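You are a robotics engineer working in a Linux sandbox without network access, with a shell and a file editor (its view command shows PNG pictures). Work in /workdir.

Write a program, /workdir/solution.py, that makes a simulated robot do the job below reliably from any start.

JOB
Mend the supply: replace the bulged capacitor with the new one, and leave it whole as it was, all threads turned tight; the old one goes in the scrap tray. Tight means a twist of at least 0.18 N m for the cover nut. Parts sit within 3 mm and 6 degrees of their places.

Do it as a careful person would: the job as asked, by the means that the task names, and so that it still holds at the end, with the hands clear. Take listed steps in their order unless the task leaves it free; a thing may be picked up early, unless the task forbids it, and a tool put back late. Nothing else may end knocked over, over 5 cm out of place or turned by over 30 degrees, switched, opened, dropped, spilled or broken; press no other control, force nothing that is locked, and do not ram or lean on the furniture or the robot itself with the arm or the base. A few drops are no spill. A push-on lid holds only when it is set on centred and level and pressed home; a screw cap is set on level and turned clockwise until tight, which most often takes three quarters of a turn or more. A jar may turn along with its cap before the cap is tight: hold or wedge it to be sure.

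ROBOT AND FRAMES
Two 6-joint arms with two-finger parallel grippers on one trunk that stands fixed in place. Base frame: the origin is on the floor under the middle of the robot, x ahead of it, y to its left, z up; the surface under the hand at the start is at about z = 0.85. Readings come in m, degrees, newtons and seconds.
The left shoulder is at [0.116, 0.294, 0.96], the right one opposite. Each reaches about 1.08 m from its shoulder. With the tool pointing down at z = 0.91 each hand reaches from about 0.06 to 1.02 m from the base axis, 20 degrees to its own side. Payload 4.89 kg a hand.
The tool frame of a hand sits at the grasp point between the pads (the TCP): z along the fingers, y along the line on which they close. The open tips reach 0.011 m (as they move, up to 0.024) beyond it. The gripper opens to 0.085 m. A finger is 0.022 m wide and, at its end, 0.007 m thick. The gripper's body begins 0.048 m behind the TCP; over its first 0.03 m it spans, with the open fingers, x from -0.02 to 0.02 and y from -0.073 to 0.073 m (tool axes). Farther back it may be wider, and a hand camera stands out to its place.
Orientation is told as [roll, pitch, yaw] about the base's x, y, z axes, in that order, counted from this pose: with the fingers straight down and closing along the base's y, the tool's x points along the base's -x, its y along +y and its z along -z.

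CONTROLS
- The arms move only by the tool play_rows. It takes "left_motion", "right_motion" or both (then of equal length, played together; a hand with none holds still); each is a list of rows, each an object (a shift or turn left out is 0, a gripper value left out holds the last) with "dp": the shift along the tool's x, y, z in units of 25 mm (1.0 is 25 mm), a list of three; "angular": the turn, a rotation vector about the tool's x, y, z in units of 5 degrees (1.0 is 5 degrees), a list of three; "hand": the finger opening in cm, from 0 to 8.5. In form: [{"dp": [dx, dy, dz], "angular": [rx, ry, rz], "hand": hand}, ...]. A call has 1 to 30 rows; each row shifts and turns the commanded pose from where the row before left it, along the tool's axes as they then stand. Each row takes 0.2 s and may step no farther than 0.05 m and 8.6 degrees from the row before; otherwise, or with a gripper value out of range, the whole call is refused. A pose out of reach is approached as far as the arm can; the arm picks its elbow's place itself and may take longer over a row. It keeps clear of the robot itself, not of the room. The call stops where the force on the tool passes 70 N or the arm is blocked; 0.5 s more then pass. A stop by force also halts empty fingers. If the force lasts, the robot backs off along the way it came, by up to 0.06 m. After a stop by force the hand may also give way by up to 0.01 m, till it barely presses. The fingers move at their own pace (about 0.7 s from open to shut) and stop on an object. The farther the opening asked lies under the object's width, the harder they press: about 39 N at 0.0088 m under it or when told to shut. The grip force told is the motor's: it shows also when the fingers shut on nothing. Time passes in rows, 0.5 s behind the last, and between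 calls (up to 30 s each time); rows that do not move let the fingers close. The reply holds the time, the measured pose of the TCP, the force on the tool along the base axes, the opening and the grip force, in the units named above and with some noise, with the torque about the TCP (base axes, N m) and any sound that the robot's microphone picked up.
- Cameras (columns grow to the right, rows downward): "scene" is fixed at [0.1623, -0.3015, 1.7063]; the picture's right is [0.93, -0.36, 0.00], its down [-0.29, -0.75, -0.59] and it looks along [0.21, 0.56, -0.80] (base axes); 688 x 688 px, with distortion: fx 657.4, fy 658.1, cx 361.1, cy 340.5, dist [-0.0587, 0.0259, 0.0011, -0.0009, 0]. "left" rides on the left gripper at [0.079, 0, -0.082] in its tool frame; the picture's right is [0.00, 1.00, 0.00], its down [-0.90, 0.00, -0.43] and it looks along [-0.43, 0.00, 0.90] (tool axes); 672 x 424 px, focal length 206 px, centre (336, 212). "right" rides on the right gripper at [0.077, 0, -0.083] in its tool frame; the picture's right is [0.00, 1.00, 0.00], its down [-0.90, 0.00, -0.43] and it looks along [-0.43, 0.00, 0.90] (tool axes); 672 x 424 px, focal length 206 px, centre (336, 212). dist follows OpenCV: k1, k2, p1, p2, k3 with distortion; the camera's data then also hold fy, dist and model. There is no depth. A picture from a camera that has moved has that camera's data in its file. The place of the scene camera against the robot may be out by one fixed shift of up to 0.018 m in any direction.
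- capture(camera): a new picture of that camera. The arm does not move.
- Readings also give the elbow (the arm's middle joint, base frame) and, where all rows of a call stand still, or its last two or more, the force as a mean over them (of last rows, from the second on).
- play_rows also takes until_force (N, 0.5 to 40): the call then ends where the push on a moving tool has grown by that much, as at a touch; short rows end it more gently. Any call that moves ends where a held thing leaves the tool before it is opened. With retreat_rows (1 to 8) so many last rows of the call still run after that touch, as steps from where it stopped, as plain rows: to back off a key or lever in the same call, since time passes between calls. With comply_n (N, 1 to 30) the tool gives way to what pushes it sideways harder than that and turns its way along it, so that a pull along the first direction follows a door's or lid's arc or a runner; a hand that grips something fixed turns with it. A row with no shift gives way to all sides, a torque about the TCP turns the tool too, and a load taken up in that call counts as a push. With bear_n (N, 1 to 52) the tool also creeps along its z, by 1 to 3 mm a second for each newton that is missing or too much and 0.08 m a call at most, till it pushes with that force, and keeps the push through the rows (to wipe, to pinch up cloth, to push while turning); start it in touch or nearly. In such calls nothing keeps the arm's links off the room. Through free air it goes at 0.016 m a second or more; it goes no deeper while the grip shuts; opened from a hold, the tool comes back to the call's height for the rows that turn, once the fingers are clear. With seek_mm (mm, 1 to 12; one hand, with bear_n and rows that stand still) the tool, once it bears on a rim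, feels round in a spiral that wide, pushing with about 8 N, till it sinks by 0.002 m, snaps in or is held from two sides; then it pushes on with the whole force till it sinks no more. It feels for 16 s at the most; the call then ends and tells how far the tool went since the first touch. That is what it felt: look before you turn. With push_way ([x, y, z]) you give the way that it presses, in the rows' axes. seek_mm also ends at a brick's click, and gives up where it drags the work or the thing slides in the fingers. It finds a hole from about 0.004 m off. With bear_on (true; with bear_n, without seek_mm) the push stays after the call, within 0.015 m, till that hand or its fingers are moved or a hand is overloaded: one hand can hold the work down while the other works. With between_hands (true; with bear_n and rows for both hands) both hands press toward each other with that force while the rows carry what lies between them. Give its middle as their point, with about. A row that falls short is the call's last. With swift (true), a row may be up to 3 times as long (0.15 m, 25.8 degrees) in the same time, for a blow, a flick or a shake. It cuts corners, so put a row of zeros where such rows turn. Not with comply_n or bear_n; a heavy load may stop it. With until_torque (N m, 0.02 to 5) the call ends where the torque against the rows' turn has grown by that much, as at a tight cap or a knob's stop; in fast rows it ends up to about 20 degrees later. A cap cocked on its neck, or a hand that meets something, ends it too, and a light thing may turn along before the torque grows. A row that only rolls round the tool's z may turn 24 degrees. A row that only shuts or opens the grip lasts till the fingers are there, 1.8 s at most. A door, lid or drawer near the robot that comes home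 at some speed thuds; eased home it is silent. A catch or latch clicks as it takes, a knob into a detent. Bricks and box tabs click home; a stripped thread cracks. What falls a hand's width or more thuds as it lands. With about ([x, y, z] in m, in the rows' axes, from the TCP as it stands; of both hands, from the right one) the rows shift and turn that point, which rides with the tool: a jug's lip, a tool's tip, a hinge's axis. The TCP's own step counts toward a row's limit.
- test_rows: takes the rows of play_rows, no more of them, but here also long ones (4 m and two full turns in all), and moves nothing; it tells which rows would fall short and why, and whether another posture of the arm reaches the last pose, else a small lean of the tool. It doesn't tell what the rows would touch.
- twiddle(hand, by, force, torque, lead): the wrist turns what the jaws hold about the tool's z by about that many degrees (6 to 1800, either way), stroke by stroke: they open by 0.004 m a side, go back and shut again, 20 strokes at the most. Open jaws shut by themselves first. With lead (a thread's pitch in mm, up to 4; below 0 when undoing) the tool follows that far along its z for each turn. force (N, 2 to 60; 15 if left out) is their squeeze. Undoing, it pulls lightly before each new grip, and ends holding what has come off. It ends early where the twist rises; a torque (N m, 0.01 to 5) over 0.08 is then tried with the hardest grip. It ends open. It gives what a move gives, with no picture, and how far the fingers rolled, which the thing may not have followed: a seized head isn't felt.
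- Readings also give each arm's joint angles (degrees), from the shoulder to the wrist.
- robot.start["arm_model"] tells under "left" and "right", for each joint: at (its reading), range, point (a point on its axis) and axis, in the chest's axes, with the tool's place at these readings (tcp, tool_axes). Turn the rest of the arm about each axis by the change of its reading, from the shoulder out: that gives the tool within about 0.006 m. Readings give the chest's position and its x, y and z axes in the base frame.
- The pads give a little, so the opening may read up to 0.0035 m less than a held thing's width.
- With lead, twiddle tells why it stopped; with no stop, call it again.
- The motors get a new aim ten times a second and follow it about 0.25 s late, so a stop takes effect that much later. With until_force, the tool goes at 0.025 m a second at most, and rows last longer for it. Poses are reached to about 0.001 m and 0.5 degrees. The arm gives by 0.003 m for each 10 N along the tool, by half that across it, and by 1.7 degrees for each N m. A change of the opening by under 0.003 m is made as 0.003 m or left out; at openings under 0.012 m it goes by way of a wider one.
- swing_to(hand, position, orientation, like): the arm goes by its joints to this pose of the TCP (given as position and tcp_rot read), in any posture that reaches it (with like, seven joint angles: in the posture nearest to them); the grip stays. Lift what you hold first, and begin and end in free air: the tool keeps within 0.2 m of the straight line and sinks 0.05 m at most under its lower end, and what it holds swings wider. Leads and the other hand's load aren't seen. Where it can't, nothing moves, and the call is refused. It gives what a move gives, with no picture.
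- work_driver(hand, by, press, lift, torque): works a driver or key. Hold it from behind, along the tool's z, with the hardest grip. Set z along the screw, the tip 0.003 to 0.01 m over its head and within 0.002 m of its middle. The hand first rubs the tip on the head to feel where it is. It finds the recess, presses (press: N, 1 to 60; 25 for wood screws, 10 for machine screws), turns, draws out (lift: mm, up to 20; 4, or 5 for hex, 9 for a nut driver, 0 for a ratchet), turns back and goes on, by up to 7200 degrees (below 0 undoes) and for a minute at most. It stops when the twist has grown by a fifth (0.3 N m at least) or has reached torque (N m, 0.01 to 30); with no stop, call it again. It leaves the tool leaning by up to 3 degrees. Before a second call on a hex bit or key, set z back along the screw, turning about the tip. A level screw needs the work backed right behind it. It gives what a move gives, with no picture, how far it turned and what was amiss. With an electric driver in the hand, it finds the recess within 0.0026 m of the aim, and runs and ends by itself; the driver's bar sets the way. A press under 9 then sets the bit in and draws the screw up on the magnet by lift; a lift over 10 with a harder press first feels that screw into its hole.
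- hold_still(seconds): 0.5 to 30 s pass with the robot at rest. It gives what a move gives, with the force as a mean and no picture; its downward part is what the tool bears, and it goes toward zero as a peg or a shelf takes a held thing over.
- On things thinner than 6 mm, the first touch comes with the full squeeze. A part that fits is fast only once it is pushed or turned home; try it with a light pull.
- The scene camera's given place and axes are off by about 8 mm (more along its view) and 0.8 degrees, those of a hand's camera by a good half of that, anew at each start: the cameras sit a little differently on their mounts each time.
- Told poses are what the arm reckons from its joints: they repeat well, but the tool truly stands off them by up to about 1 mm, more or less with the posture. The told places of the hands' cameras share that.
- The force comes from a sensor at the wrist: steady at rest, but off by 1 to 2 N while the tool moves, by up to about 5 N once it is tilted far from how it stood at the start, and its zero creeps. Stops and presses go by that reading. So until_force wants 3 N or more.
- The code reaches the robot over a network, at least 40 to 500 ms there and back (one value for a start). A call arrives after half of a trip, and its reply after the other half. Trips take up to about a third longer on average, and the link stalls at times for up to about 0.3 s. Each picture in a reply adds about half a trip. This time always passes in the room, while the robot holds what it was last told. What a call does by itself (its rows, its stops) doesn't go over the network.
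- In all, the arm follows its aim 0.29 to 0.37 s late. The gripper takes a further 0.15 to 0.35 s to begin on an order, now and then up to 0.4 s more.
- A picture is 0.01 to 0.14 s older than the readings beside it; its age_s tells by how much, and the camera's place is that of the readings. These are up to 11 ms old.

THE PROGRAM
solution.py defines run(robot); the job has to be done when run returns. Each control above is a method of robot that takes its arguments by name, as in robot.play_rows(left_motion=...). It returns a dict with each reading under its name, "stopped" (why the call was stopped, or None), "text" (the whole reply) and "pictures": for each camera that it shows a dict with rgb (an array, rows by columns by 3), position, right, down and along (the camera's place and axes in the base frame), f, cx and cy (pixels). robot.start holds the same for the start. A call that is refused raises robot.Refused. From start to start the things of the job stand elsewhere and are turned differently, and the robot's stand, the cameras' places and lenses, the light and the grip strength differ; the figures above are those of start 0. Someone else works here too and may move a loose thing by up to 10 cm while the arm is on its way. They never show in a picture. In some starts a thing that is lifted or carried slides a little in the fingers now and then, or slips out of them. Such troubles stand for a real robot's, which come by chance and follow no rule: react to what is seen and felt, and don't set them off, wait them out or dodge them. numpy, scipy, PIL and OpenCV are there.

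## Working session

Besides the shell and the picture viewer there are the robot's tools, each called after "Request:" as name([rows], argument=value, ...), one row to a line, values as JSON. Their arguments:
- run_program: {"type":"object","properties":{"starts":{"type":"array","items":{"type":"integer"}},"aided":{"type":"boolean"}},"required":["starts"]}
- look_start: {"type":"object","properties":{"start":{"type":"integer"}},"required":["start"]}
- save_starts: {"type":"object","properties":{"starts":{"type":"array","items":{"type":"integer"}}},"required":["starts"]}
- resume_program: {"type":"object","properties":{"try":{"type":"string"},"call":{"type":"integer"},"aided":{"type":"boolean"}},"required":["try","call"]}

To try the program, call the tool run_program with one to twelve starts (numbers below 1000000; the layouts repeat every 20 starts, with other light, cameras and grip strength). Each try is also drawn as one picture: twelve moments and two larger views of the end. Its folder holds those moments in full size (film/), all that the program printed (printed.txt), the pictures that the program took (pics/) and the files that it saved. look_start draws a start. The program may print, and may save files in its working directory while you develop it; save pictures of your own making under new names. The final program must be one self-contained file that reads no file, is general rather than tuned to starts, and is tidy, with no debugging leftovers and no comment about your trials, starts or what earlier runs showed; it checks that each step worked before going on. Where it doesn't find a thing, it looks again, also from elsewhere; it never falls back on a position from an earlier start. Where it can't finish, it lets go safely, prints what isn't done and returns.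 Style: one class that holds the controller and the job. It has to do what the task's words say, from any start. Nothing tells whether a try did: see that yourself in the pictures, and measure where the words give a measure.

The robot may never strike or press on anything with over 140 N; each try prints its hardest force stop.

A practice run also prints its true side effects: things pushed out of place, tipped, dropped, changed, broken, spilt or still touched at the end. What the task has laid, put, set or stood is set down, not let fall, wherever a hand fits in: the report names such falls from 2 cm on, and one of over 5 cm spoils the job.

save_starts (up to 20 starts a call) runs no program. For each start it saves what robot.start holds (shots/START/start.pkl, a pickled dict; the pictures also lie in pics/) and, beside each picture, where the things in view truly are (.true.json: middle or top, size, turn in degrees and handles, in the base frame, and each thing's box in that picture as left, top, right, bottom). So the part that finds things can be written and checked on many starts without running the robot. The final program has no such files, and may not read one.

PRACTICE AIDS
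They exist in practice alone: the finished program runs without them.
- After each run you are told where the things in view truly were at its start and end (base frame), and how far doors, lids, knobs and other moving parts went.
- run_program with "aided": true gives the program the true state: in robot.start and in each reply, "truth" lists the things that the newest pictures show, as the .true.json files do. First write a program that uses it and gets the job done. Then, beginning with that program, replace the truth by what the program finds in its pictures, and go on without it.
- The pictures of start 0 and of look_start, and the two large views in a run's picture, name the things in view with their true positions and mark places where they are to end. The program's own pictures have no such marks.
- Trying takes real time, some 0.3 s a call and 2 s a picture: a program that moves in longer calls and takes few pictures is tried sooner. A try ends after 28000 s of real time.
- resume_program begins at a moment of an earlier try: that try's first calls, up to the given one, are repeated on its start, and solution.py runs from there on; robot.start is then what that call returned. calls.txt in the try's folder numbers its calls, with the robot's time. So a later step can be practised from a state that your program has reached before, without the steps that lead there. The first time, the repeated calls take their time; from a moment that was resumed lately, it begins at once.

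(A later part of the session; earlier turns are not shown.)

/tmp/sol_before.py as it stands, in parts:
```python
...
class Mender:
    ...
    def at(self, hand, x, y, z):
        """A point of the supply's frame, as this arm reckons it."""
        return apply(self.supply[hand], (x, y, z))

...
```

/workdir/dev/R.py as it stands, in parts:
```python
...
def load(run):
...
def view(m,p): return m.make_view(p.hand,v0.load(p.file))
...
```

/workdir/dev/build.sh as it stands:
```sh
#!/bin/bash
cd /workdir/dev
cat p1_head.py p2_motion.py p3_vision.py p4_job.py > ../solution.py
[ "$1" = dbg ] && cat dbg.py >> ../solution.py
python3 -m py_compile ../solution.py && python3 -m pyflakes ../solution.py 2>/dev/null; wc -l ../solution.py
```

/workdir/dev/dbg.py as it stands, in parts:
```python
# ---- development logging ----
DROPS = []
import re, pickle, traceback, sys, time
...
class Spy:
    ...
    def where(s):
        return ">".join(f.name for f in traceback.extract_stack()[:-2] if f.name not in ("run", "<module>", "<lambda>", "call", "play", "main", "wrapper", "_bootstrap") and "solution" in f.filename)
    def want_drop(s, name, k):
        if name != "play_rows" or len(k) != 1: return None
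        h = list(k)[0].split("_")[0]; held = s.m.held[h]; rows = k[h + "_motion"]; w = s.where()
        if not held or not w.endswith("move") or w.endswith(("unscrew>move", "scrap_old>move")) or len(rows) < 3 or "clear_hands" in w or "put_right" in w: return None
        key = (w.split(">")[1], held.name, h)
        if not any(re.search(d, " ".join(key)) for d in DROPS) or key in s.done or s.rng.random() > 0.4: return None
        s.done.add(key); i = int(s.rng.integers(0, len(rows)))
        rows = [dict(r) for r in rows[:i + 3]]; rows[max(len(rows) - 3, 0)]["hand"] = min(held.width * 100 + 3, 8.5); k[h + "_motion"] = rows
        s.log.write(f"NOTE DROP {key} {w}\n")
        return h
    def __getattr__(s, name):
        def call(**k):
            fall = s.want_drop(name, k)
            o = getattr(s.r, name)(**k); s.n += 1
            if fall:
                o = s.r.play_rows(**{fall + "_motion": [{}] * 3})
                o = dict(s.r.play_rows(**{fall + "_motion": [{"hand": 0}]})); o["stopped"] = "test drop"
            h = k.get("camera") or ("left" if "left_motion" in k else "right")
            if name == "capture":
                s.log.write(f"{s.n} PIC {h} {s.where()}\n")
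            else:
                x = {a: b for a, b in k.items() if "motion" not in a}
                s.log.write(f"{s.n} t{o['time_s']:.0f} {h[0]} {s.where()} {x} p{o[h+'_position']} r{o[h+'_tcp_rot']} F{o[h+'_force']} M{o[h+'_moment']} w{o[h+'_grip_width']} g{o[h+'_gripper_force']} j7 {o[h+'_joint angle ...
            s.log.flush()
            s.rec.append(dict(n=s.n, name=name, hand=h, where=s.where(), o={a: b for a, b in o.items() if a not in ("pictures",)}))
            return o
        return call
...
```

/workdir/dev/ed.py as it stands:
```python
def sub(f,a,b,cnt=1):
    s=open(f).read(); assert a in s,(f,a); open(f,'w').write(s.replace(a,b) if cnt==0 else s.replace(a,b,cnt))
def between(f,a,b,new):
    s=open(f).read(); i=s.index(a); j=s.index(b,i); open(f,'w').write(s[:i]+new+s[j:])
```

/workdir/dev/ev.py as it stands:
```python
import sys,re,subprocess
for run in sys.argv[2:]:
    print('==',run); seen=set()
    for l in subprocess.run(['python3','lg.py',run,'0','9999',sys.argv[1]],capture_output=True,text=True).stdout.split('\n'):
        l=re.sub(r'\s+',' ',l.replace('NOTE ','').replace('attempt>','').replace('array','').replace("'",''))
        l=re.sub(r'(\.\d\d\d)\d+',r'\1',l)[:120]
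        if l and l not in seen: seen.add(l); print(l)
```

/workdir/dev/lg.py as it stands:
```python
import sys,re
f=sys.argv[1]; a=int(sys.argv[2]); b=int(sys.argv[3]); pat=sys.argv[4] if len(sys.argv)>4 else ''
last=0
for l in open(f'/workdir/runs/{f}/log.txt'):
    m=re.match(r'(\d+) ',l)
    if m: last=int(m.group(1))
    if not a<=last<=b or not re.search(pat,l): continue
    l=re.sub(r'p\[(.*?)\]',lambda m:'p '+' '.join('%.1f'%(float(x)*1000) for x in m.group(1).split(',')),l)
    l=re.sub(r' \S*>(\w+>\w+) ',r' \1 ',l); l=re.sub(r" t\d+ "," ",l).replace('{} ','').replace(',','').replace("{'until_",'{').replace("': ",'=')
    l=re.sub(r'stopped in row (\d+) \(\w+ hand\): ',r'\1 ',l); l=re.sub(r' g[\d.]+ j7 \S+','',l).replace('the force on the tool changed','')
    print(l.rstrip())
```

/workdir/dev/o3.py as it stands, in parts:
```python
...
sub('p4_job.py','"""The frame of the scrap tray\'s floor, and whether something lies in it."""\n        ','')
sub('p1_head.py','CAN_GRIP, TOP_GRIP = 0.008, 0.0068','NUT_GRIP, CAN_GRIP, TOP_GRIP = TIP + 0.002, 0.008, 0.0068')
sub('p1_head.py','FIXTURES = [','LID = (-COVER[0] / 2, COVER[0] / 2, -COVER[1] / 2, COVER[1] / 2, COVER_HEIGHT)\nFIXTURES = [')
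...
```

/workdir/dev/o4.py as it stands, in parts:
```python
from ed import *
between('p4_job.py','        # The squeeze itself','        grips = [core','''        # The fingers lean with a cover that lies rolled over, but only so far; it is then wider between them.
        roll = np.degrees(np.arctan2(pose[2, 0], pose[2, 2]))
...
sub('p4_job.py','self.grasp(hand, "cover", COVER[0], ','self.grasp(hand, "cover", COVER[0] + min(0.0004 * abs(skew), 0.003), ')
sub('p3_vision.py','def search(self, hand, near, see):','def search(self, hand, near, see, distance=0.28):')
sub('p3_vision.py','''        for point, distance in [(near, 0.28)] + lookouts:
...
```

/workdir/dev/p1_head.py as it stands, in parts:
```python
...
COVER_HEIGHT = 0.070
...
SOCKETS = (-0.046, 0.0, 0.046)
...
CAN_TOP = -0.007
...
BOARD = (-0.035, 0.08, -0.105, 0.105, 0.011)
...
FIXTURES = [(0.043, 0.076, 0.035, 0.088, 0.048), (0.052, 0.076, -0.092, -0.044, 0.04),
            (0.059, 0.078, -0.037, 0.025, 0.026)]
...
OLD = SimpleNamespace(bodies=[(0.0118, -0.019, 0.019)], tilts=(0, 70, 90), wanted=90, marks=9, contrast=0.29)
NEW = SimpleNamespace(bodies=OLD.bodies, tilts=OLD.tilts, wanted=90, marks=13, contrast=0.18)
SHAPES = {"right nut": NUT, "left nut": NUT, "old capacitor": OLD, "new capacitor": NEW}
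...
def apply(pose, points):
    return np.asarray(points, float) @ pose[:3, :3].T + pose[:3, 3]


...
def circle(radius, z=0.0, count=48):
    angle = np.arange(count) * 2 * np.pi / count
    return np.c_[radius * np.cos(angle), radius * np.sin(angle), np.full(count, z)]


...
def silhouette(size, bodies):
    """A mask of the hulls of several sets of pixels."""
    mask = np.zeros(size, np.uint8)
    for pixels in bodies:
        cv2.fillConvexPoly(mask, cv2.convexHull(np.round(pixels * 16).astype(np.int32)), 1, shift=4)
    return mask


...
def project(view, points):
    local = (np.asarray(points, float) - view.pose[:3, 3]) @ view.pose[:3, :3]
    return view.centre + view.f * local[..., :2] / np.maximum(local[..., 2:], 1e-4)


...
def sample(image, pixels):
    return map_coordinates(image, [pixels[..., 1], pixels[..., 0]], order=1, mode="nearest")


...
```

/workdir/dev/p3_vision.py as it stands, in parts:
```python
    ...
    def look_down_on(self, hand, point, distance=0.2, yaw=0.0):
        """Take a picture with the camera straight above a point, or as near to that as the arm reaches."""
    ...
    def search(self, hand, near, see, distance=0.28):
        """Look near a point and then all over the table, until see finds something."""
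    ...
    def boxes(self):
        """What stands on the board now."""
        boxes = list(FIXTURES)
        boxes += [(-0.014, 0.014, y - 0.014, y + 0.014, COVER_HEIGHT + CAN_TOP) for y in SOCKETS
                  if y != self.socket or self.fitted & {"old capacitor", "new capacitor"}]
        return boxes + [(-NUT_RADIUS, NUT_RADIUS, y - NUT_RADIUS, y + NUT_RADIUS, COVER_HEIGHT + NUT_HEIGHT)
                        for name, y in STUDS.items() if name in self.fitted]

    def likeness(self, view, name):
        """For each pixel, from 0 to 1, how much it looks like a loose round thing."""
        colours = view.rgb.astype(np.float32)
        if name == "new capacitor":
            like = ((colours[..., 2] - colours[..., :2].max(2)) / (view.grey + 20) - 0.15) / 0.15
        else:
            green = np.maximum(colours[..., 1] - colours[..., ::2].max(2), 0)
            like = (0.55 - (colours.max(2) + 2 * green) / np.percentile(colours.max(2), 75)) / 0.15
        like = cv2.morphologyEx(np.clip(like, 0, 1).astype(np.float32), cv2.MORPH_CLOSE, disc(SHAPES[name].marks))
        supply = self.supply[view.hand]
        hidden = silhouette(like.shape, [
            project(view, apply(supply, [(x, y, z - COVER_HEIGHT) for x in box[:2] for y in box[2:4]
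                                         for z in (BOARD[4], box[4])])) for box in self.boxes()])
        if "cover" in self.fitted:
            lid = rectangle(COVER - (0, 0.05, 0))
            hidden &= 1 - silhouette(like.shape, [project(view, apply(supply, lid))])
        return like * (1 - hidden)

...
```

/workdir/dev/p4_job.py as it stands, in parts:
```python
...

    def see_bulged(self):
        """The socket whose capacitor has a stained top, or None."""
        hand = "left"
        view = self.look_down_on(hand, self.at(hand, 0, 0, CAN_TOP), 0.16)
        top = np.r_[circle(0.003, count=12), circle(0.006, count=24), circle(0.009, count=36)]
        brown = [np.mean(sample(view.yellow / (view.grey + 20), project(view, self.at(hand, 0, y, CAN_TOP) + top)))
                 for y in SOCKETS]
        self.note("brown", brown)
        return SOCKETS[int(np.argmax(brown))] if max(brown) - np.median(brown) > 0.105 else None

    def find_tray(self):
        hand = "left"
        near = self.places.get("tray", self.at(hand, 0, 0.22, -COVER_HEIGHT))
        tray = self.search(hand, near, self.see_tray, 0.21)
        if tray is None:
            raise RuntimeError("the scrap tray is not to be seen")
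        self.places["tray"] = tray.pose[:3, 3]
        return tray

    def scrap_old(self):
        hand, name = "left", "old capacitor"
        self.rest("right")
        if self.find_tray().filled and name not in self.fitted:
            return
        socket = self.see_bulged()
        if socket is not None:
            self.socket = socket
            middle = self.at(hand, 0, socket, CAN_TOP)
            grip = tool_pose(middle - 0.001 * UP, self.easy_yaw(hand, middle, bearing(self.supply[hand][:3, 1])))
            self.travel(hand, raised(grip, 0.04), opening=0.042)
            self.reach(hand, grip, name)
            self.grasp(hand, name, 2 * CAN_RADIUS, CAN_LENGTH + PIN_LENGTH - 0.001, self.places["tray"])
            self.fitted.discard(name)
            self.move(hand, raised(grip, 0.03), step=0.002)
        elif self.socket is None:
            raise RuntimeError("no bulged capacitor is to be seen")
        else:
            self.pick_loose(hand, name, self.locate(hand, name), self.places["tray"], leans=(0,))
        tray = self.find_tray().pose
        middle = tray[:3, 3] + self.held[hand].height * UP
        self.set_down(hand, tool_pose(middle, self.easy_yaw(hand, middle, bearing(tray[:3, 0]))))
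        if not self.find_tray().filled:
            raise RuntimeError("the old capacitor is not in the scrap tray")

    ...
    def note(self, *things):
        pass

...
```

View /workdir/dev/m2.png

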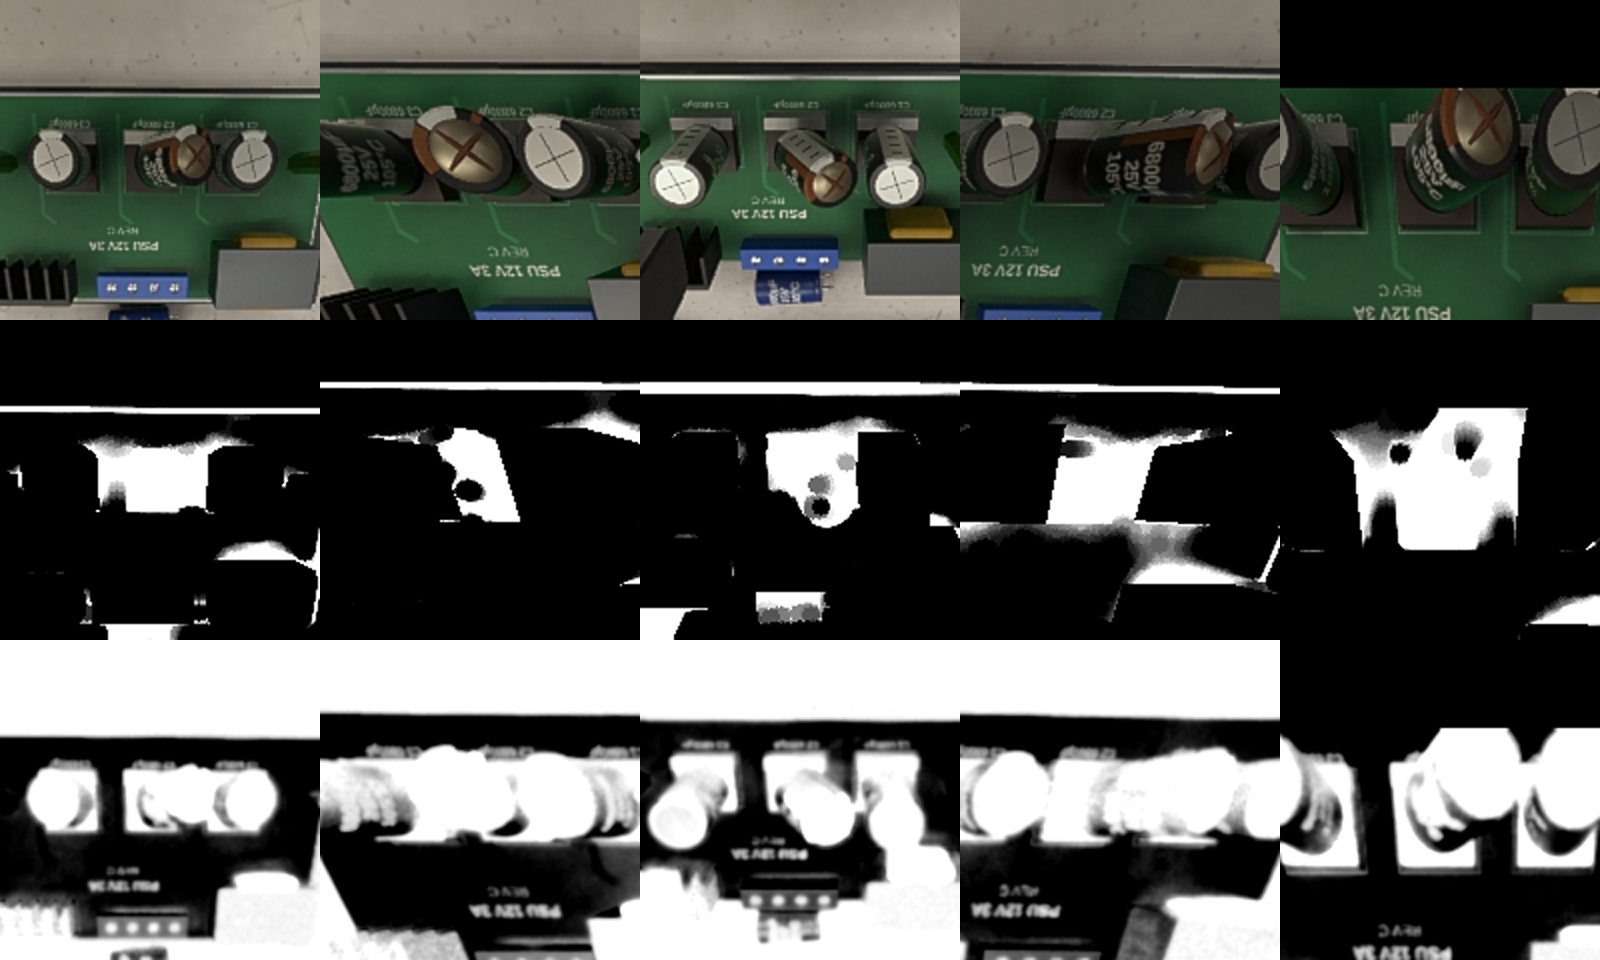

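```bash
cd /workdir/dev; cat > t12.py <<'E'
from R import *
top = np.r_[circle(0.003, count=12), circle(0.006, count=24), circle(0.009, count=36)]
ys=np.arange(-0.046,0.047,0.002)
for run in sorted(os.path.basename(r) for r in glob.glob('../runs/02[6-9]*')+glob.glob('../runs/03*')):
    m,P=load(run); out=[]
    for p in [p for p in P if 'see_bulged' in p.where][:2]+[p for p in P if 'read_pol' in p.where][:1]:
        v=view(m,p); t=[t for t in p.truth if t['name']=='bulged capacitor']
        s=''
        for img in (v.yellow/(v.grey+20),(v.red-v.rgb[...,2])/(v.grey+20)):
            b=np.array([np.mean(sample(img,project(v,m.at('left',0,y,CAN_TOP)+top))) for y in ys])
            s+=f' {b.max()-min(b[0],b[-1]):.2f}@{ys[b.argmax()]*1e3:.0f}'
        out.append(p.where.split('>')[-3][:4]+s+(f" t{t[0]['tilt']}" if t else ''))
    print(run[:3],run[9:],' | '.join(out))
E
python3 t12.py
```

```text
026 25 see_ 0.19@-4 0.27@-2 t0 | read 0.08@-2 0.14@-2 t90
026 30 see_ 0.19@-4 0.25@-2 t0 | read 0.08@0 0.13@0 t90
026 32 see_ 0.18@-4 0.25@-2 t0 | read 0.07@-2 0.11@0 t90
026 33 see_ 0.19@-2 0.26@-2 t0 | see_ 0.07@-2 0.11@-2 t90 | read 0.07@-2 0.11@-2 t90
027 1 see_ 0.19@-4 0.25@-2 t0 | see_ 0.19@-4 0.25@-4 t1 | read 0.07@0 0.12@0 t90
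027 3 see_ 0.19@-4 0.27@-4 t0 | see_ 0.09@-4 0.14@0 t90 | read 0.09@-2 0.15@0 t90
027 6 see_ 0.18@-4 0.24@-4 t0 | see_ 0.07@0 0.12@0 t90
027 8 
028 2 
028 4 see_ 0.19@-2 0.26@-2 t0 | read 0.07@-4 0.12@-2 t90
028 7 
028 8 see_ 0.21@-4 0.29@-2 t0 | read 0.08@-18 0.12@0 t90
029 10 
029 13 see_ 0.18@-4 0.24@-4 t0 | see_ 0.07@-2 0.11@-2 t109 | read 0.07@-2 0.11@-2 t90
029 14 see_ 0.19@-4 0.25@-2 t0 | see_ 0.19@-4 0.25@-2 t1 | read 0.07@0 0.11@0 t90
029 7 see_ 0.21@-2 0.29@-2 t0 | see_ 0.21@-2 0.29@-2 t0 | read 0.07@0 0.12@0 t90
029 9 see_ 0.18@-4 0.24@-2 t0 | see_ 0.19@-4 0.26@-2 t1 | read 0.06@0 0.11@0 t90
030 44 see_ 0.19@-2 0.26@-2 t0 | read 0.07@4 0.12@0 t90
030 45 see_ 0.18@-2 0.24@-2 t0 | read 0.07@0 0.11@0 t90
030 46 see_ 0.19@-4 0.26@-2 t0 | read 0.08@-2 0.12@0 t90
030 47 see_ 0.18@-2 0.25@-2 t0 | read 0.06@0 0.11@0 t90
030 48 see_ 0.19@-2 0.25@-2 t0 | read 0.07@0 0.12@0 t90
030 49 see_ 0.24@-4 0.32@-4 t0 | read 0.09@-4 0.14@-2 t90
030 52 see_ 0.19@-2 0.26@-2 t0 | see_ 0.20@16 0.27@16 t27
030 55 see_ 0.19@-2 0.25@-2 t0 | read 0.07@0 0.11@0 t90
```

```bash
cd /workdir/dev; python3 - <<'E'
from ed import *
between('p4_job.py','    def see_bulged(self):','    def find_tray(self):','''    def see_bulged(self):
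        """Where along the row of sockets a stained top stands, upright or leaning, or None."""
        hand, row = "left", np.linspace(SOCKETS[0], SOCKETS[-1], 47)
        view = self.look_down_on(hand, self.at(hand, 0, 0, CAN_TOP), 0.16)
        top = np.r_[circle(0.003, count=12), circle(0.006, count=24), circle(0.009, count=36)]
        tops = np.array([self.at(hand, 0, y, CAN_TOP) + top for y in row])
        brown = sample(view.yellow / (view.grey + 20), project(view, tops)).mean(1)
        self.note("brown", brown.max() - min(brown[0], brown[-1]), row[brown.argmax()])
        return row[brown.argmax()] if brown.max() - min(brown[0], brown[-1]) > 0.135 else None

''')
sub('p4_job.py','''        socket = self.see_bulged()
        if socket is not None:
            self.socket = socket
            middle = self.at(hand, 0, socket, CAN_TOP)
''','''        top = self.see_bulged()
        if top is not None:
            if self.socket is None:
                self.socket = min(SOCKETS, key=lambda socket: abs(socket - top))
            middle = self.at(hand, 0, (self.socket + top) / 2, CAN_TOP)
''')
sub('p1_head.py','NEW = SimpleNamespace(bodies=OLD.bodies, tilts=OLD.tilts,','NEW = SimpleNamespace(bodies=OLD.bodies, tilts=(0, 27, 70, 90),')
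sub('p3_vision.py','''        hidden = silhouette(like.shape, [
            project(view, apply(supply, [(x, y, z - COVER_HEIGHT) for x in box[:2] for y in box[2:4]
                                         for z in (BOARD[4], box[4])])) for box in self.boxes()])
''','''        hidden = silhouette(like.shape, [
            project(view, apply(supply, list(product(box[:2], box[2:4], np.subtract((BOARD[4], box[4]), COVER_HEIGHT)))))
            for box in (FIXTURES if name == "new capacitor" else self.boxes())])
''')
E
for r in $(ls ../runs); do [ -f ../runs/$r/log.txt ] && ! grep -q "NOTE DROP" ../runs/$r/log.txt && grep -B1 -m2 "slipped" ../runs/$r/log.txt | grep -v "^--" | sed "s/^/$r /; s/attempt>//" | cut -c1-150; done; cat ../runs/0*/printed.txt | grep -c slipped
```

```text
019_start34 255 t576 r put_on_cover>travel>rise>move {} p[0.4347, -0.4432, 0.9713] r[-0.4, 0.2, 89.9] F[-1.1, 0.6, -0.8] M[-0.08, -0.14, -0.02] w0.030
019_start34 NOTE TROUBLE the cover slipped out of the right hand
024_start28 168 t378 r plug_in_new>hand_over>move {} p[0.4626, -0.2304, 0.97] r[0.1, -0.2, 74.6] F[0.1, 0.2, 0.2] M[-0.04, 0.0, 0.0] w0.0 g34.5 j7 -67
024_start28 NOTE TROUBLE the new capacitor slipped out of the right hand
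024_start30 228 t486 r put_on_cover>travel>move {} p[0.3779, -0.2067, 0.971] r[0.0, 0.2, 90.0] F[-1.1, -0.7, 0.4] M[0.1, -0.16, -0.01] w0.0 g3.6 j7 -7
024_start30 NOTE TROUBLE the cover slipped out of the right hand
025_start35 211 t443 r put_on_cover>travel>rise>move {} p[0.6232, -0.48, 0.9715] r[-0.1, -0.1, 90.1] F[-0.2, 1.4, -0.5] M[-0.19, -0.04, -0.01] w0.0332
025_start35 NOTE TROUBLE the cover slipped out of the right hand
026_start33 146 t321 l scrap_old>find_tray>search>look_down_on>travel>move {} p[0.5026, 0.1959, 1.0545] r[0.1, 0.4, 0.3] F[0.2, -0.3, 0.1] M[0.03, 0.0
026_start33 NOTE TROUBLE the old capacitor slipped out of the left hand
030_start52 138 t298 l scrap_old>move {} p[0.4159, -0.0394, 0.9441] r[0.2, 0.0, -90.0] F[-0.1, 1.3, 4.8] M[0.03, -0.01, 0.0] w0.0081 g5.3 j7 -51.0  po
030_start52 NOTE TROUBLE the old capacitor slipped out of the left hand
42
```

```bash
cd /workdir/dev; python3 - <<'E'
from ed import *
between('dbg.py','    def want_drop(s','    def __getattr__','''    def want_drop(s, name, k):
        if name != "play_rows" or len(k) != 1: return None
        h = list(k)[0].split("_")[0]; held = s.m.held[h]; rows = k[h + "_motion"]; w = s.where()
        if not held or not w.endswith("move") or len(rows) < 3 or "clear_hands" in w or "put_right" in w: return None
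        hit = [d for d in DROPS if re.search(d[0], w + " " + held.name + " " + h)]
        if not hit or hit[0][0] in s.done or s.rng.random() > hit[0][1]: return None
        s.done.add(hit[0][0]); i = int(s.rng.integers(int(len(rows) * hit[0][2]), len(rows)))
        rows = [dict(r) for r in rows[:i + 3]]; rows[max(len(rows) - 3, 0)]["hand"] = min(held.width * 100 + 3, 8.5); k[h + "_motion"] = rows
        s.log.write(f"NOTE DROP {held.name} {w}\\n")
        return h
''')
sub('dbg.py','DROPS = []','DROPS = [("scrap_old>move", 1, 0.6), ("start_in_socket>travel>move", 1, 0.99)]')
sub('dbg.py','''                o = dict(s.r.play_rows(**{fall + "_motion": [{"hand": 0}]})); o["stopped"] = "test drop"''','''                o = dict(s.r.play_rows(**{fall + "_motion": [{}]})); o["stopped"] = "test drop"; o[fall + "_grip_width"] = 0.0''')
E
./build.sh dbg
```

```text
1430 ../solution.py
```

Request:
run_program(starts=[52,50,53,54], aided=true)

```text
start 52: the program ran to its end; ended at 929 s after 483 calls; force stops 0; side effects: none; picture: runs/031_start52/film.png
truly, at the start (base frame, m): capacitor cover middle [0.416, -0.04, 0.908], turned -90.0 degrees; smoothing capacitor middle [0.416, 0.006, 0.89], turned -90.0 degrees; new capacitor middle [0.515, -0.045, 0.862], turned 94.0 degrees; smoothing capacitor middle [0.416, -0.086, 0.89], turned -90.0 degrees; cover nut middle [0.416, 0.042, 0.928], turned -90.0 degrees; cover nut middle [0.416, -0.122, 0.928], turned -90.0 degrees; bulged capacitor middle [0.416, -0.04, 0.89], turned -90.0 degrees; scrap tray top [0.434, 0.211, 0.854], turned -99.0 degrees; tester cover middle [0.614, -0.178, 0.92], turned to -0.0 degrees (shut 0.0, open 100.0); tester start key middle [0.608, -0.265,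 0.902], slid to -0.0 (shut 0.0, open 0.002); tester switch middle [0.605, -0.313, 0.908], slid to 0.0 (shut 0.0, open 0.014); tester dial middle [0.668, -0.275, 0.909], turned to 0.0 degrees (shut 0.0, open 120.0); capacitor tester middle [0.66, -0.24, 0.9], turned -90.0 degrees; parts scale tare button middle [0.589, -0.055, 0.869], slid to -0.0 (shut 0.0, open 0.002); small foam holder middle [0.372, -0.255, 0.86], turned -66.0 degrees; print key middle [0.631, 0.235, 0.907], slid to -0.0 (shut 0.0, open 0.002)
truly, at the end (base frame, m): capacitor cover middle [0.416, -0.04, 0.908], turned -90.0 degrees; smoothing capacitor middle [0.416, 0.006, 0.89], turned -90.0 degrees; new capacitor middle [0.416, -0.04, 0.89], turned -90.0 degrees; smoothing capacitor middle [0.416, -0.086, 0.89], turned -90.0 degrees; cover nut middle [0.416, 0.042, 0.928], turned -34.0 degrees; cover nut middle [0.416, -0.122, 0.928], turned 123.0 degrees; bulged capacitor middle [0.436, 0.227, 0.867], turned -9.0 degrees; scrap tray top [0.434, 0.213, 0.854], turned -99.0 degrees; tester switch middle [0.605, -0.313, 0.908], slid to 0.0 (shut 0.0, open 0.014); reject tray middle [0.62, 0.375, 0.861], turned -90.0 degrees; 1000 microfarad 16 volt radial capacitor middle [0.62, 0.349, 0.86], turned 16.0 degrees; tester start key middle [0.608, -0.265, 0.902], slid to -0.0 (shut 0.0, open 0.002); small foam holder middle [0.372, -0.255, 0.86], turned -66.0 degrees; tester dial middle [0.668, -0.275, 0.909], turned to 0.0 degrees (shut 0.0, open 120.0); print key middle [0.631, 0.235, 0.907], slid to -0.0 (shut 0.0, open 0.002); scrap tray middle [0.434, 0.213, 0.863], turned -99.0 degrees
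truly, parts that move: tester cover turns from 0 (shut) to 100 (open) degrees: -0 at the start, -0 to -0 on the way, -0 at the end; tester start key slides from 0 (shut) to 2 (open) mm: -0 at the start, -0 to -0 on the way, -0 at the end; tester switch slides from 0 (shut) to 14 (open) mm: 0 at the start, 0 to 0 on the way, 0 at the end; tester dial turns from 0 (shut) to 120 (open) degrees: 0 at the start, 0 to 0 on the way, 0 at the end; parts scale tare button slides from 0 (shut) to 2 (open) mm: -0 at the start, -0 to -0 on the way, -0 at the end; print key slides from 0 (shut) to 2 (open) mm: -0 at the start, -0 to -0 on the way, -0 at the end; printer switch slides from 0 (shut) to 14 (open) mm: 0 at the start, 0 to 0 on the way, 0 at the end; printer lid turns from 0 (shut) to 100 (open) degrees: -0 at the start, -0 to -0 on the way, -0 at the end
Trouble: the old capacitor slipped out of the left hand
Trouble: something is in the way of the new capacitor
Trouble: the new capacitor slipped out of the left hand
Trouble: the cover slipped out of the right hand
Trouble: something is in the way of the cover
Done.

start 50: the program ran to its end; ended at 844 s after 398 calls; force stops 0; side effects: none; picture: runs/031_start50/film.png
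truly, at the start (base frame, m): capacitor cover middle [0.366, 0.01, 0.908], turned -90.0 degrees; smoothing capacitor middle [0.366, 0.056, 0.89], turned -90.0 degrees; new capacitor middle [0.286, -0.169, 0.862], turned -135.0 degrees; smoothing capacitor middle [0.366, -0.036, 0.89], turned -90.0 degrees; cover nut middle [0.366, 0.092, 0.928], turned -90.0 degrees; cover nut middle [0.366, -0.072, 0.928], turned -90.0 degrees; bulged capacitor middle [0.366, 0.01, 0.89], turned -90.0 degrees; scrap tray top [0.358, 0.195, 0.854], turned -89.0 degrees; printer switch middle [0.583, 0.217, 0.913], slid to 0.0 (shut 0.0, open 0.014); print key middle [0.581, 0.285, 0.907], slid to -0.0 (shut 0.0, open 0.002); printer lid middle [0.653, 0.25, 0.908], turned to -0.0 degrees (shut 0.0, open 100.0); label printer middle [0.611, 0.25, 0.877], turned -90.0 degrees; label roll middle [0.656, 0.25, 0.885], turned -90.0 degrees; tester cover middle [0.564, -0.128, 0.92], turned to -0.0 degrees (shut 0.0, open 100.0); tester start key middle [0.558, -0.215, 0.902], slid to -0.0 (shut 0.0, open 0.002); tester switch middle [0.555, -0.263, 0.908], slid to 0.0 (shut 0.0, open 0.014)
truly, at the end (base frame, m): capacitor cover middle [0.366, 0.01, 0.908], turned -90.0 degrees; smoothing capacitor middle [0.366, 0.056, 0.89], turned -90.0 degrees; new capacitor middle [0.366, 0.01, 0.89], turned -90.0 degrees; smoothing capacitor middle [0.366, -0.036, 0.89], turned -90.0 degrees; cover nut middle [0.366, 0.092, 0.928], turned -43.0 degrees; cover nut middle [0.366, -0.072, 0.928], turned 122.0 degrees; bulged capacitor middle [0.358, 0.176, 0.867], turned 1.0 degrees; scrap tray top [0.358, 0.195, 0.854], turned -89.0 degrees; 1000 microfarad 16 volt radial capacitor middle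 [0.57, 0.451, 0.86], turned 0.0 degrees; 1000 microfarad 16 volt radial capacitor middle [0.57, 0.425, 0.86], turned 8.0 degrees; reject tray middle [0.57, 0.425, 0.861], turned -90.0 degrees; 1000 microfarad 16 volt radial capacitor middle [0.57, 0.399, 0.86], turned 16.0 degrees; print key middle [0.581, 0.285, 0.907], slid to -0.0 (shut 0.0, open 0.002); tester switch middle [0.555, -0.263, 0.908], slid to 0.0 (shut 0.0, open 0.014); lot card middle [0.57, 0.62, 0.85], turned -90.0 degrees; weighing tray middle [0.675, 0.425, 0.861], turned -90.0 degrees
truly, parts that move: printer switch slides from 0 (shut) to 14 (open) mm: 0 at the start, 0 to 0 on the way, 0 at the end; print key slides from 0 (shut) to 2 (open) mm: -0 at the start, -0 to -0 on the way, -0 at the end; printer lid turns from 0 (shut) to 100 (open) degrees: -0 at the start, -0 to -0 on the way, -0 at the end; tester cover turns from 0 (shut) to 100 (open) degrees: -0 at the start, -0 to -0 on the way, -0 at the end; tester start key slides from 0 (shut) to 2 (open) mm: -0 at the start, -0 to -0 on the way, -0 at the end; tester switch slides from 0 (shut) to 14 (open) mm: 0 at the start, 0 to 0 on the way, 0 at the end; tester dial turns from 0 (shut) to 120 (open) degrees: 0 at the start, 0 to 0 on the way, 0 at the end; parts scale tare button slides from 0 (shut) to 2 (open) mm: -0 at the start, -0 to -0 on the way, -0 at the end
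Trouble: the old capacitor slipped out of the left hand
Trouble: the new capacitor slipped out of the left hand
Done.

start 53: the program ran to its end; ended at 907 s after 451 calls; force stops 0; side effects: none; picture: runs/031_start53/film.png
truly, at the start (base frame, m): capacitor cover middle [0.416, -0.04, 0.908], turned -90.0 degrees; smoothing capacitor middle [0.416, 0.006, 0.89], turned -90.0 degrees; new capacitor middle [0.518, -0.165, 0.862], turned -6.0 degrees; smoothing capacitor middle [0.416, -0.086, 0.89], turned -90.0 degrees; cover nut middle [0.416, 0.042, 0.928], turned -90.0 degrees; cover nut middle [0.416, -0.122, 0.928], turned -90.0 degrees; bulged capacitor middle [0.416, -0.04, 0.89], turned -90.0 degrees; scrap tray top [0.427, 0.196, 0.854], turned -91.0 degrees; tester cover middle [0.614, -0.178, 0.92], turned to -0.0 degrees (shut 0.0, open 100.0); tester start key middle [0.608, -0.265, 0.902], slid to -0.0 (shut 0.0, open 0.002); tester switch middle [0.605, -0.313, 0.908], slid to 0.0 (shut 0.0, open 0.014); tester dial middle [0.668, -0.275, 0.909], turned to 0.0 degrees (shut 0.0, open 120.0); print key middle [0.631, 0.235, 0.907], slid to -0.0 (shut 0.0, open 0.002); printer switch middle [0.633, 0.167, 0.913], slid to 0.0 (shut 0.0, open 0.014); capacitor tester middle [0.66, -0.24, 0.9], turned -90.0 degrees; printer lid middle [0.703, 0.2, 0.908], turned to -0.0 degrees (shut 0.0, open 100.0)
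truly, at the end (base frame, m): capacitor cover middle [0.415, -0.041, 0.908], turned -90.0 degrees; smoothing capacitor middle [0.416, 0.006, 0.89], turned -90.0 degrees; new capacitor middle [0.416, -0.04, 0.89], turned -90.0 degrees; smoothing capacitor middle [0.416, -0.086, 0.89], turned -90.0 degrees; cover nut middle [0.416, 0.042, 0.928], turned -36.0 degrees; cover nut middle [0.416, -0.122, 0.928], turned 132.0 degrees; bulged capacitor middle [0.426, 0.173, 0.867], turned -1.0 degrees; scrap tray top [0.427, 0.196, 0.854], turned -91.0 degrees; tester switch middle [0.605, -0.313, 0.908], slid to 0.0 (shut 0.0, open 0.014); reject tray middle [0.62, 0.375, 0.861], turned -90.0 degrees; 1000 microfarad 16 volt radial capacitor middle [0.62, 0.349, 0.86], turned 16.0 degrees; tester start key middle [0.608, -0.265, 0.902], slid to -0.0 (shut 0.0, open 0.002); small foam holder middle [0.399, -0.247, 0.86], turned -72.0 degrees; tester dial middle [0.668, -0.275, 0.909], turned to 0.0 degrees (shut 0.0, open 120.0); print key middle [0.631, 0.235, 0.907], slid to -0.0 (shut 0.0, open 0.002); scrap tray middle [0.427, 0.196, 0.863], turned -91.0 degrees
truly, parts that move: tester cover turns from 0 (shut) to 100 (open) degrees: -0 at the start, -0 to -0 on the way, -0 at the end; tester start key slides from 0 (shut) to 2 (open) mm: -0 at the start, -0 to -0 on the way, -0 at the end; tester switch slides from 0 (shut) to 14 (open) mm: 0 at the start, 0 to 0 on the way, 0 at the end; tester dial turns from 0 (shut) to 120 (open) degrees: 0 at the start, 0 to 0 on the way, 0 at the end; print key slides from 0 (shut) to 2 (open) mm: -0 at the start, -0 to -0 on the way, -0 at the end; printer switch slides from 0 (shut) to 14 (open) mm: 0 at the start, 0 to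 0 on the way, 0 at the end; printer lid turns from 0 (shut) to 100 (open) degrees: -0 at the start, -0 to -0 on the way, -0 at the end; parts scale tare button slides from 0 (shut) to 2 (open) mm: -0 at the start, -0 to -0 on the way, -0 at the end
Trouble: the old capacitor slipped out of the left hand
Trouble: the new capacitor slipped out of the left hand
Done.

start 54: the program ran to its end; ended at 800 s after 462 calls; force stops 0; side effects: ps new on the floor; picture: runs/031_start54/film.png
truly, at the start (base frame, m): capacitor cover middle [0.466, -0.04, 0.908], turned -90.0 degrees; smoothing capacitor middle [0.466, 0.006, 0.89], turned -90.0 degrees; new capacitor middle [0.543, -0.174, 0.862], turned -137.0 degrees; smoothing capacitor middle [0.466, -0.086, 0.89], turned -90.0 degrees; cover nut middle [0.466, 0.042, 0.928], turned -90.0 degrees; cover nut middle [0.466, -0.122, 0.928], turned -90.0 degrees; bulged capacitor middle [0.466, -0.04, 0.89], turned -90.0 degrees; scrap tray top [0.524, 0.169, 0.854], turned -70.0 degrees; printer switch middle [0.683, 0.167, 0.913], slid to 0.0 (shut 0.0, open 0.014); print key middle [0.681, 0.235, 0.907], slid to -0.0 (shut 0.0, open 0.002); scrap tray middle [0.524, 0.169, 0.863], turned -70.0 degrees; tester cover middle [0.664, -0.178, 0.92], turned to -0.0 degrees (shut 0.0, open 100.0); tester switch middle [0.655, -0.313, 0.908], slid to 0.0 (shut 0.0, open 0.014); tester start key middle [0.658, -0.265, 0.902], slid to -0.0 (shut 0.0, open 0.002); small foam holder middle [0.444, -0.261, 0.86], turned -95.0 degrees; printer lid middle [0.753, 0.2, 0.908], turned to -0.0 degrees (shut 0.0, open 100.0)
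truly, at the end (base frame, m): capacitor cover middle [0.465, -0.425, 0.862], turned -91.0 degrees; smoothing capacitor middle [0.466, 0.006, 0.89], turned -90.0 degrees; new capacitor middle [0.405, 0.099, 0.013], turned -1.0 degrees; smoothing capacitor middle [0.466, -0.086, 0.89], turned -90.0 degrees; cover nut middle [0.575, -0.522, 0.858], turned 144.0 degrees; cover nut middle [0.575, -0.45, 0.858], turned -20.0 degrees; bulged capacitor middle [0.532, 0.145, 0.867], turned 20.0 degrees; scrap tray top [0.524, 0.168, 0.854], turned -70.0 degrees; tester switch middle [0.655, -0.313, 0.908], slid to 0.0 (shut 0.0, open 0.014); small foam holder middle [0.444, -0.261, 0.86], turned -95.0 degrees; 1000 microfarad 16 volt radial capacitor middle [0.67, 0.375, 0.86], turned 8.0 degrees; reject tray middle [0.67, 0.375, 0.861], turned -90.0 degrees; 1000 microfarad 16 volt radial capacitor middle [0.67, 0.349, 0.86], turned 16.0 degrees; tester start key middle [0.658, -0.265, 0.902], slid to -0.0 (shut 0.0, open 0.002); tester dial middle [0.718, -0.275, 0.909], turned to 0.0 degrees (shut 0.0, open 120.0); print key middle [0.681, 0.235, 0.907], slid to -0.0 (shut 0.0, open 0.002)
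truly, parts that move: printer switch slides from 0 (shut) to 14 (open) mm: 0 at the start, 0 to 0 on the way, 0 at the end; print key slides from 0 (shut) to 2 (open) mm: -0 at the start, -0 to -0 on the way, -0 at the end; tester cover turns from 0 (shut) to 100 (open) degrees: -0 at the start, -0 to -0 on the way, -0 at the end; tester switch slides from 0 (shut) to 14 (open) mm: 0 at the start, 0 to 0 on the way, 0 at the end; tester start key slides from 0 (shut) to 2 (open) mm: -0 at the start, -0 to -0 on the way, -0 at the end; printer lid turns from 0 (shut) to 100 (open) degrees: -0 at the start, -0 to -0 on the way, -0 at the end; tester dial turns from 0 (shut) to 120 (open) degrees: 0 at the start, 0 to 0 on the way, 0 at the end; parts scale tare button slides from 0 (shut) to 2 (open) mm: -0 at the start, -0 to -0 on the way, -0 at the end
Trouble: the old capacitor slipped out of the left hand
Trouble: the new capacitor slipped out of the left hand
Trouble: the new capacitor is not to be seen
Trouble: the new capacitor is not to be seen
Trouble: the new capacitor is not to be seen
Trouble: the new capacitor is not to be seen
Trouble: the new capacitor is not to be seen
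Trouble: the new capacitor is not to be seen
Trouble: the new capacitor is not to be seen
Not done: plug in the new capacitor, put on the cover, tighten the left nut, tighten the right nut
```

```bash
cd /workdir/dev; python3 ev.py 'DROP|TROUBLE|rests (old|new)|brown|lean|loose|cover at|cover high' 031_start52 031_start50 031_start53; python3 ev.py 'DROP|brown' 031_start54
```

```text
== 031_start52
brown 0.188 -0.004
DROP old capacitor scrap_old>move
TROUBLE the old capacitor slipped out of the left hand
brown 0.200 -0.004
rests new capacitor 0.487 0.0 90 [513.615 -48.346 861.474] 90.0
rests new capacitor 0.439 0.0 90 [525.620 -48.341 861.474] 90.0
lean -20 [0.020 0.023 0.029 0.033 0.037 0.039 0.041 0.044 0.047]
TROUBLE something is in the way of the new capacitor
rests new capacitor 0.444 0.0 90 [525.617 -48.336 861.474] 90.0
lean -5 [0.040 0.039 0.038 0.036 0.038 0.039 0.041 0.044 0.046]
DROP new capacitor plug_in_new>start_in_socket>travel>move
TROUBLE the new capacitor slipped out of the left hand
rests new capacitor 0.223 0.0 90 [325.936 -90.14 861.474] 30.0
lean 0 [0. 0. 0. 0. 0. 0. 0. 0. 0.]
cover at 4 [ 415.74 -424.41 873.34 0.07 1.59 0.09]
TROUBLE the cover slipped out of the right hand
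cover at 4 [ 432.86 -417. 873.67 0.18 0.93 -13.55]
TROUBLE something is in the way of the cover
cover at 4 [ 460.86 -497.55 873.82 0.17 0.93 -12.17]
cover high -0.000 [0. 0. 0.] [ 0.13 -0.41 0.05 0.25 0.51 -89.98]
== 031_start50
brown 0.182 -0.002
DROP old capacitor scrap_old>move
TROUBLE the old capacitor slipped out of the left hand
brown 0.195 -0.002
rests new capacitor 0.325 0.0 90 [ 287.928 -166.528 862.054] 45.0
lean 0 [0. 0. 0. 0. 0. 0. 0. 0. 0.]
DROP new capacitor plug_in_new>start_in_socket>travel>move
TROUBLE the new capacitor slipped out of the left hand
rests new capacitor 0.209 0.0 90 [ 339.890 -180.636 862.054] 30.0
cover at 4 [ 293.63 -299.45 874.08 -0.23 1.52 2.03]
cover high -0.000 [0. 0. 0.] [ 0.28 -0.2 0.62 0.17 0.43 -89.85]
== 031_start53
brown 0.197 -0.002
DROP old capacitor scrap_old>move
TROUBLE the old capacitor slipped out of the left hand
brown 0.198 -0.004
rests new capacitor 0.499 0.0 90 [ 515.320 -168.280 862.179] 90.0
lean -20 [0.008 0.009 0.020 0.025 0.031 0.033 0.037 0.040 0.043]
DROP new capacitor plug_in_new>start_in_socket>travel>move
TROUBLE the new capacitor slipped out of the left hand
rests new capacitor 0.270 0.011 70 [456.992 -25.931 878.966] 45.0
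loose new capacitor (45.000 ([ 14.142 -14.142 0. ])) 0.031 0
220 r travel>move p 439.6 -42.8 996.8 r[0.3 -19.8 44.9] F[-0.1 0.3 -0.2] M[-0.04 -0.02 0.0] w0.04
221 r travel>move p 440.1 -42.9 945.1 r[0.1 -20.4 44.9] F[0.0 1.3 -0.4] M[-0.17 -0.02 -0.05] w0.04
222 r reach>feel {force=4.0} p 452.9 -31.0 897.5 r[-0.1 -19.6 45.0] F[0.1 1.2 0.4] M[-0.18 0.04 -0.04] w0.04
223 r shut_on>fingers p 453.0 -31.5 897.6 r[-0.1 -19.6 44.9] F[1.2 -1.3 -0.1] M[-0.14 0.06 -0.05] w0.024
224 r pick_loose>move p 452.0 -31.2 917.2 r[0.0 -19.6 45.0] F[0.1 0.5 -0.7] M[-0.06 -0.01 -0.03] w0.024
225 r rise>move p 452.2 -31.3 921.2 r[-0.1 -19.6 45.0] F[0.3 0.8 -0.9] M[-0.09 0.03 -0.04] w0.024
rests new capacitor 0.619 0.0 90 [ 505.699 -381.495 862.179] 90.0
lean -10 [0. 0. 0. 0.004 0.008 0.011 0.014 0.017 0.021]
cover at 4 [ 415.88 -414.49 874.28 -0.18 0.99 -0.1 ]
cover high 0.009 [0. 0. 0.] [ 1.94 0.77 0.02 -0.07 -0.01 -90.16]
cover high 0.010 [0.001 0. 0. ] [ 1.97 0.78 -0.02 -0.05 0.02 -90.17]
cover high 0.011 [-0.001 0. 0. ] [ 1.93 0.78 0.03 -0.02 -0.02 -90.17]
cover high 0.011 [0. 0.001 0. ] [ 1.91 0.77 0.04 -0.03 0.11 -90.17]
cover high -0.000 [ 0. -0.001 0. ] [ 1.93 0.78 0.02 0.06 0.12 -90.17]
== 031_start54
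brown 0.201 -0.002
DROP old capacitor scrap_old>move
brown 0.212 -0.004
DROP new capacitor plug_in_new>start_in_socket>travel>move
```

```bash
cd /workdir/dev; grep "rests new" ../runs/031_start54/log.txt | awk '{print $5}' | sort -n | tail -4 | tr '\n' ' '; echo; for r in ../runs/030_start{44,45,46,47,48,49,55} ../runs/031_start5{0,2,3}; do echo -n "$(basename $r) "; grep -E "NOTE (cover high|nut high|tight|deep|pressed|lean |cover off)" $r/log.txt | python3 -c "
import sys,re
o=[]
for l in sys.stdin:
    w=l.split(); n=re.findall(r'-?\d+\.?\d*(?:e-?\d+)?',l)
    if w[1]=='tight': o.append('T%.2f/%.2f'%(float(n[0]),float(n[1])))
    elif w[1]=='lean': o.append('L'+n[0])
    elif w[2]=='off': o.append('off(%s,%s)'%(n[0],n[1]))
    else: o.append(w[1][0]+'%.1f'%(float(n[0])*1e3))
print(' '.join(o))"; done
```

```text
0.1515 0.1525 0.2653 0.2782 
030_start44 L0 d-6.6 p0.2 c-0.3 off(0.39,-1.04) n0.1 T0.44/-0.28 n0.6 T0.39/-0.20
030_start45 L20 d-6.7 p-0.2 c0.2 off(0.72,-0.05) n2.5 n4.4 n-0.7 T0.42/-0.26 n-0.0 T0.39/-0.14
030_start46 L0 d-7.2 p-0.1 c0.3 off(-0.46,0.03) n3.0 T0.39/-0.34 n0.5 T0.40/-0.31
030_start47 L0 d-7.2 p-0.2 c0.0 off(0.18,0.08) n3.4 T0.42/-0.27 n3.4 n5.3 n0.2 T0.39/-0.17
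030_start48 L0 d-7.2 p-0.2 c0.2 off(0.63,-0.28) n0.9 T0.43/-0.27 n0.2 T0.31/-0.23
030_start49 L-15 d-8.4 p-0.9 c0.1 off(0.23,0.44) n-0.3 T0.39/-0.17 n0.7 T0.37/-0.27
030_start55 L0 d-8.5 p-0.2 c-0.6 off(0.46,0.86) n0.4 T0.40/-0.29 n0.3 T0.37/-0.11
031_start50 L0 L0 d-7.9 p-0.6 c-0.1 off(0.12,0.05) n0.8 T0.40/-0.18 n0.4 T0.34/-0.21
031_start52 L-20 L-5 L0 d-7.2 p-0.0 c-0.1 off(0.01,-0.23) n0.5 T0.36/-0.25 n0.5 T0.31/-0.18
031_start53 L-20 L-10 d-7.4 p-0.2 c9.9 c10.5 c11.7 c11.7 c-0.3 off(-0.48,-0.42) n3.9 n0.5 T0.43/-0.22 n0.1 T0.37/-0.26
```

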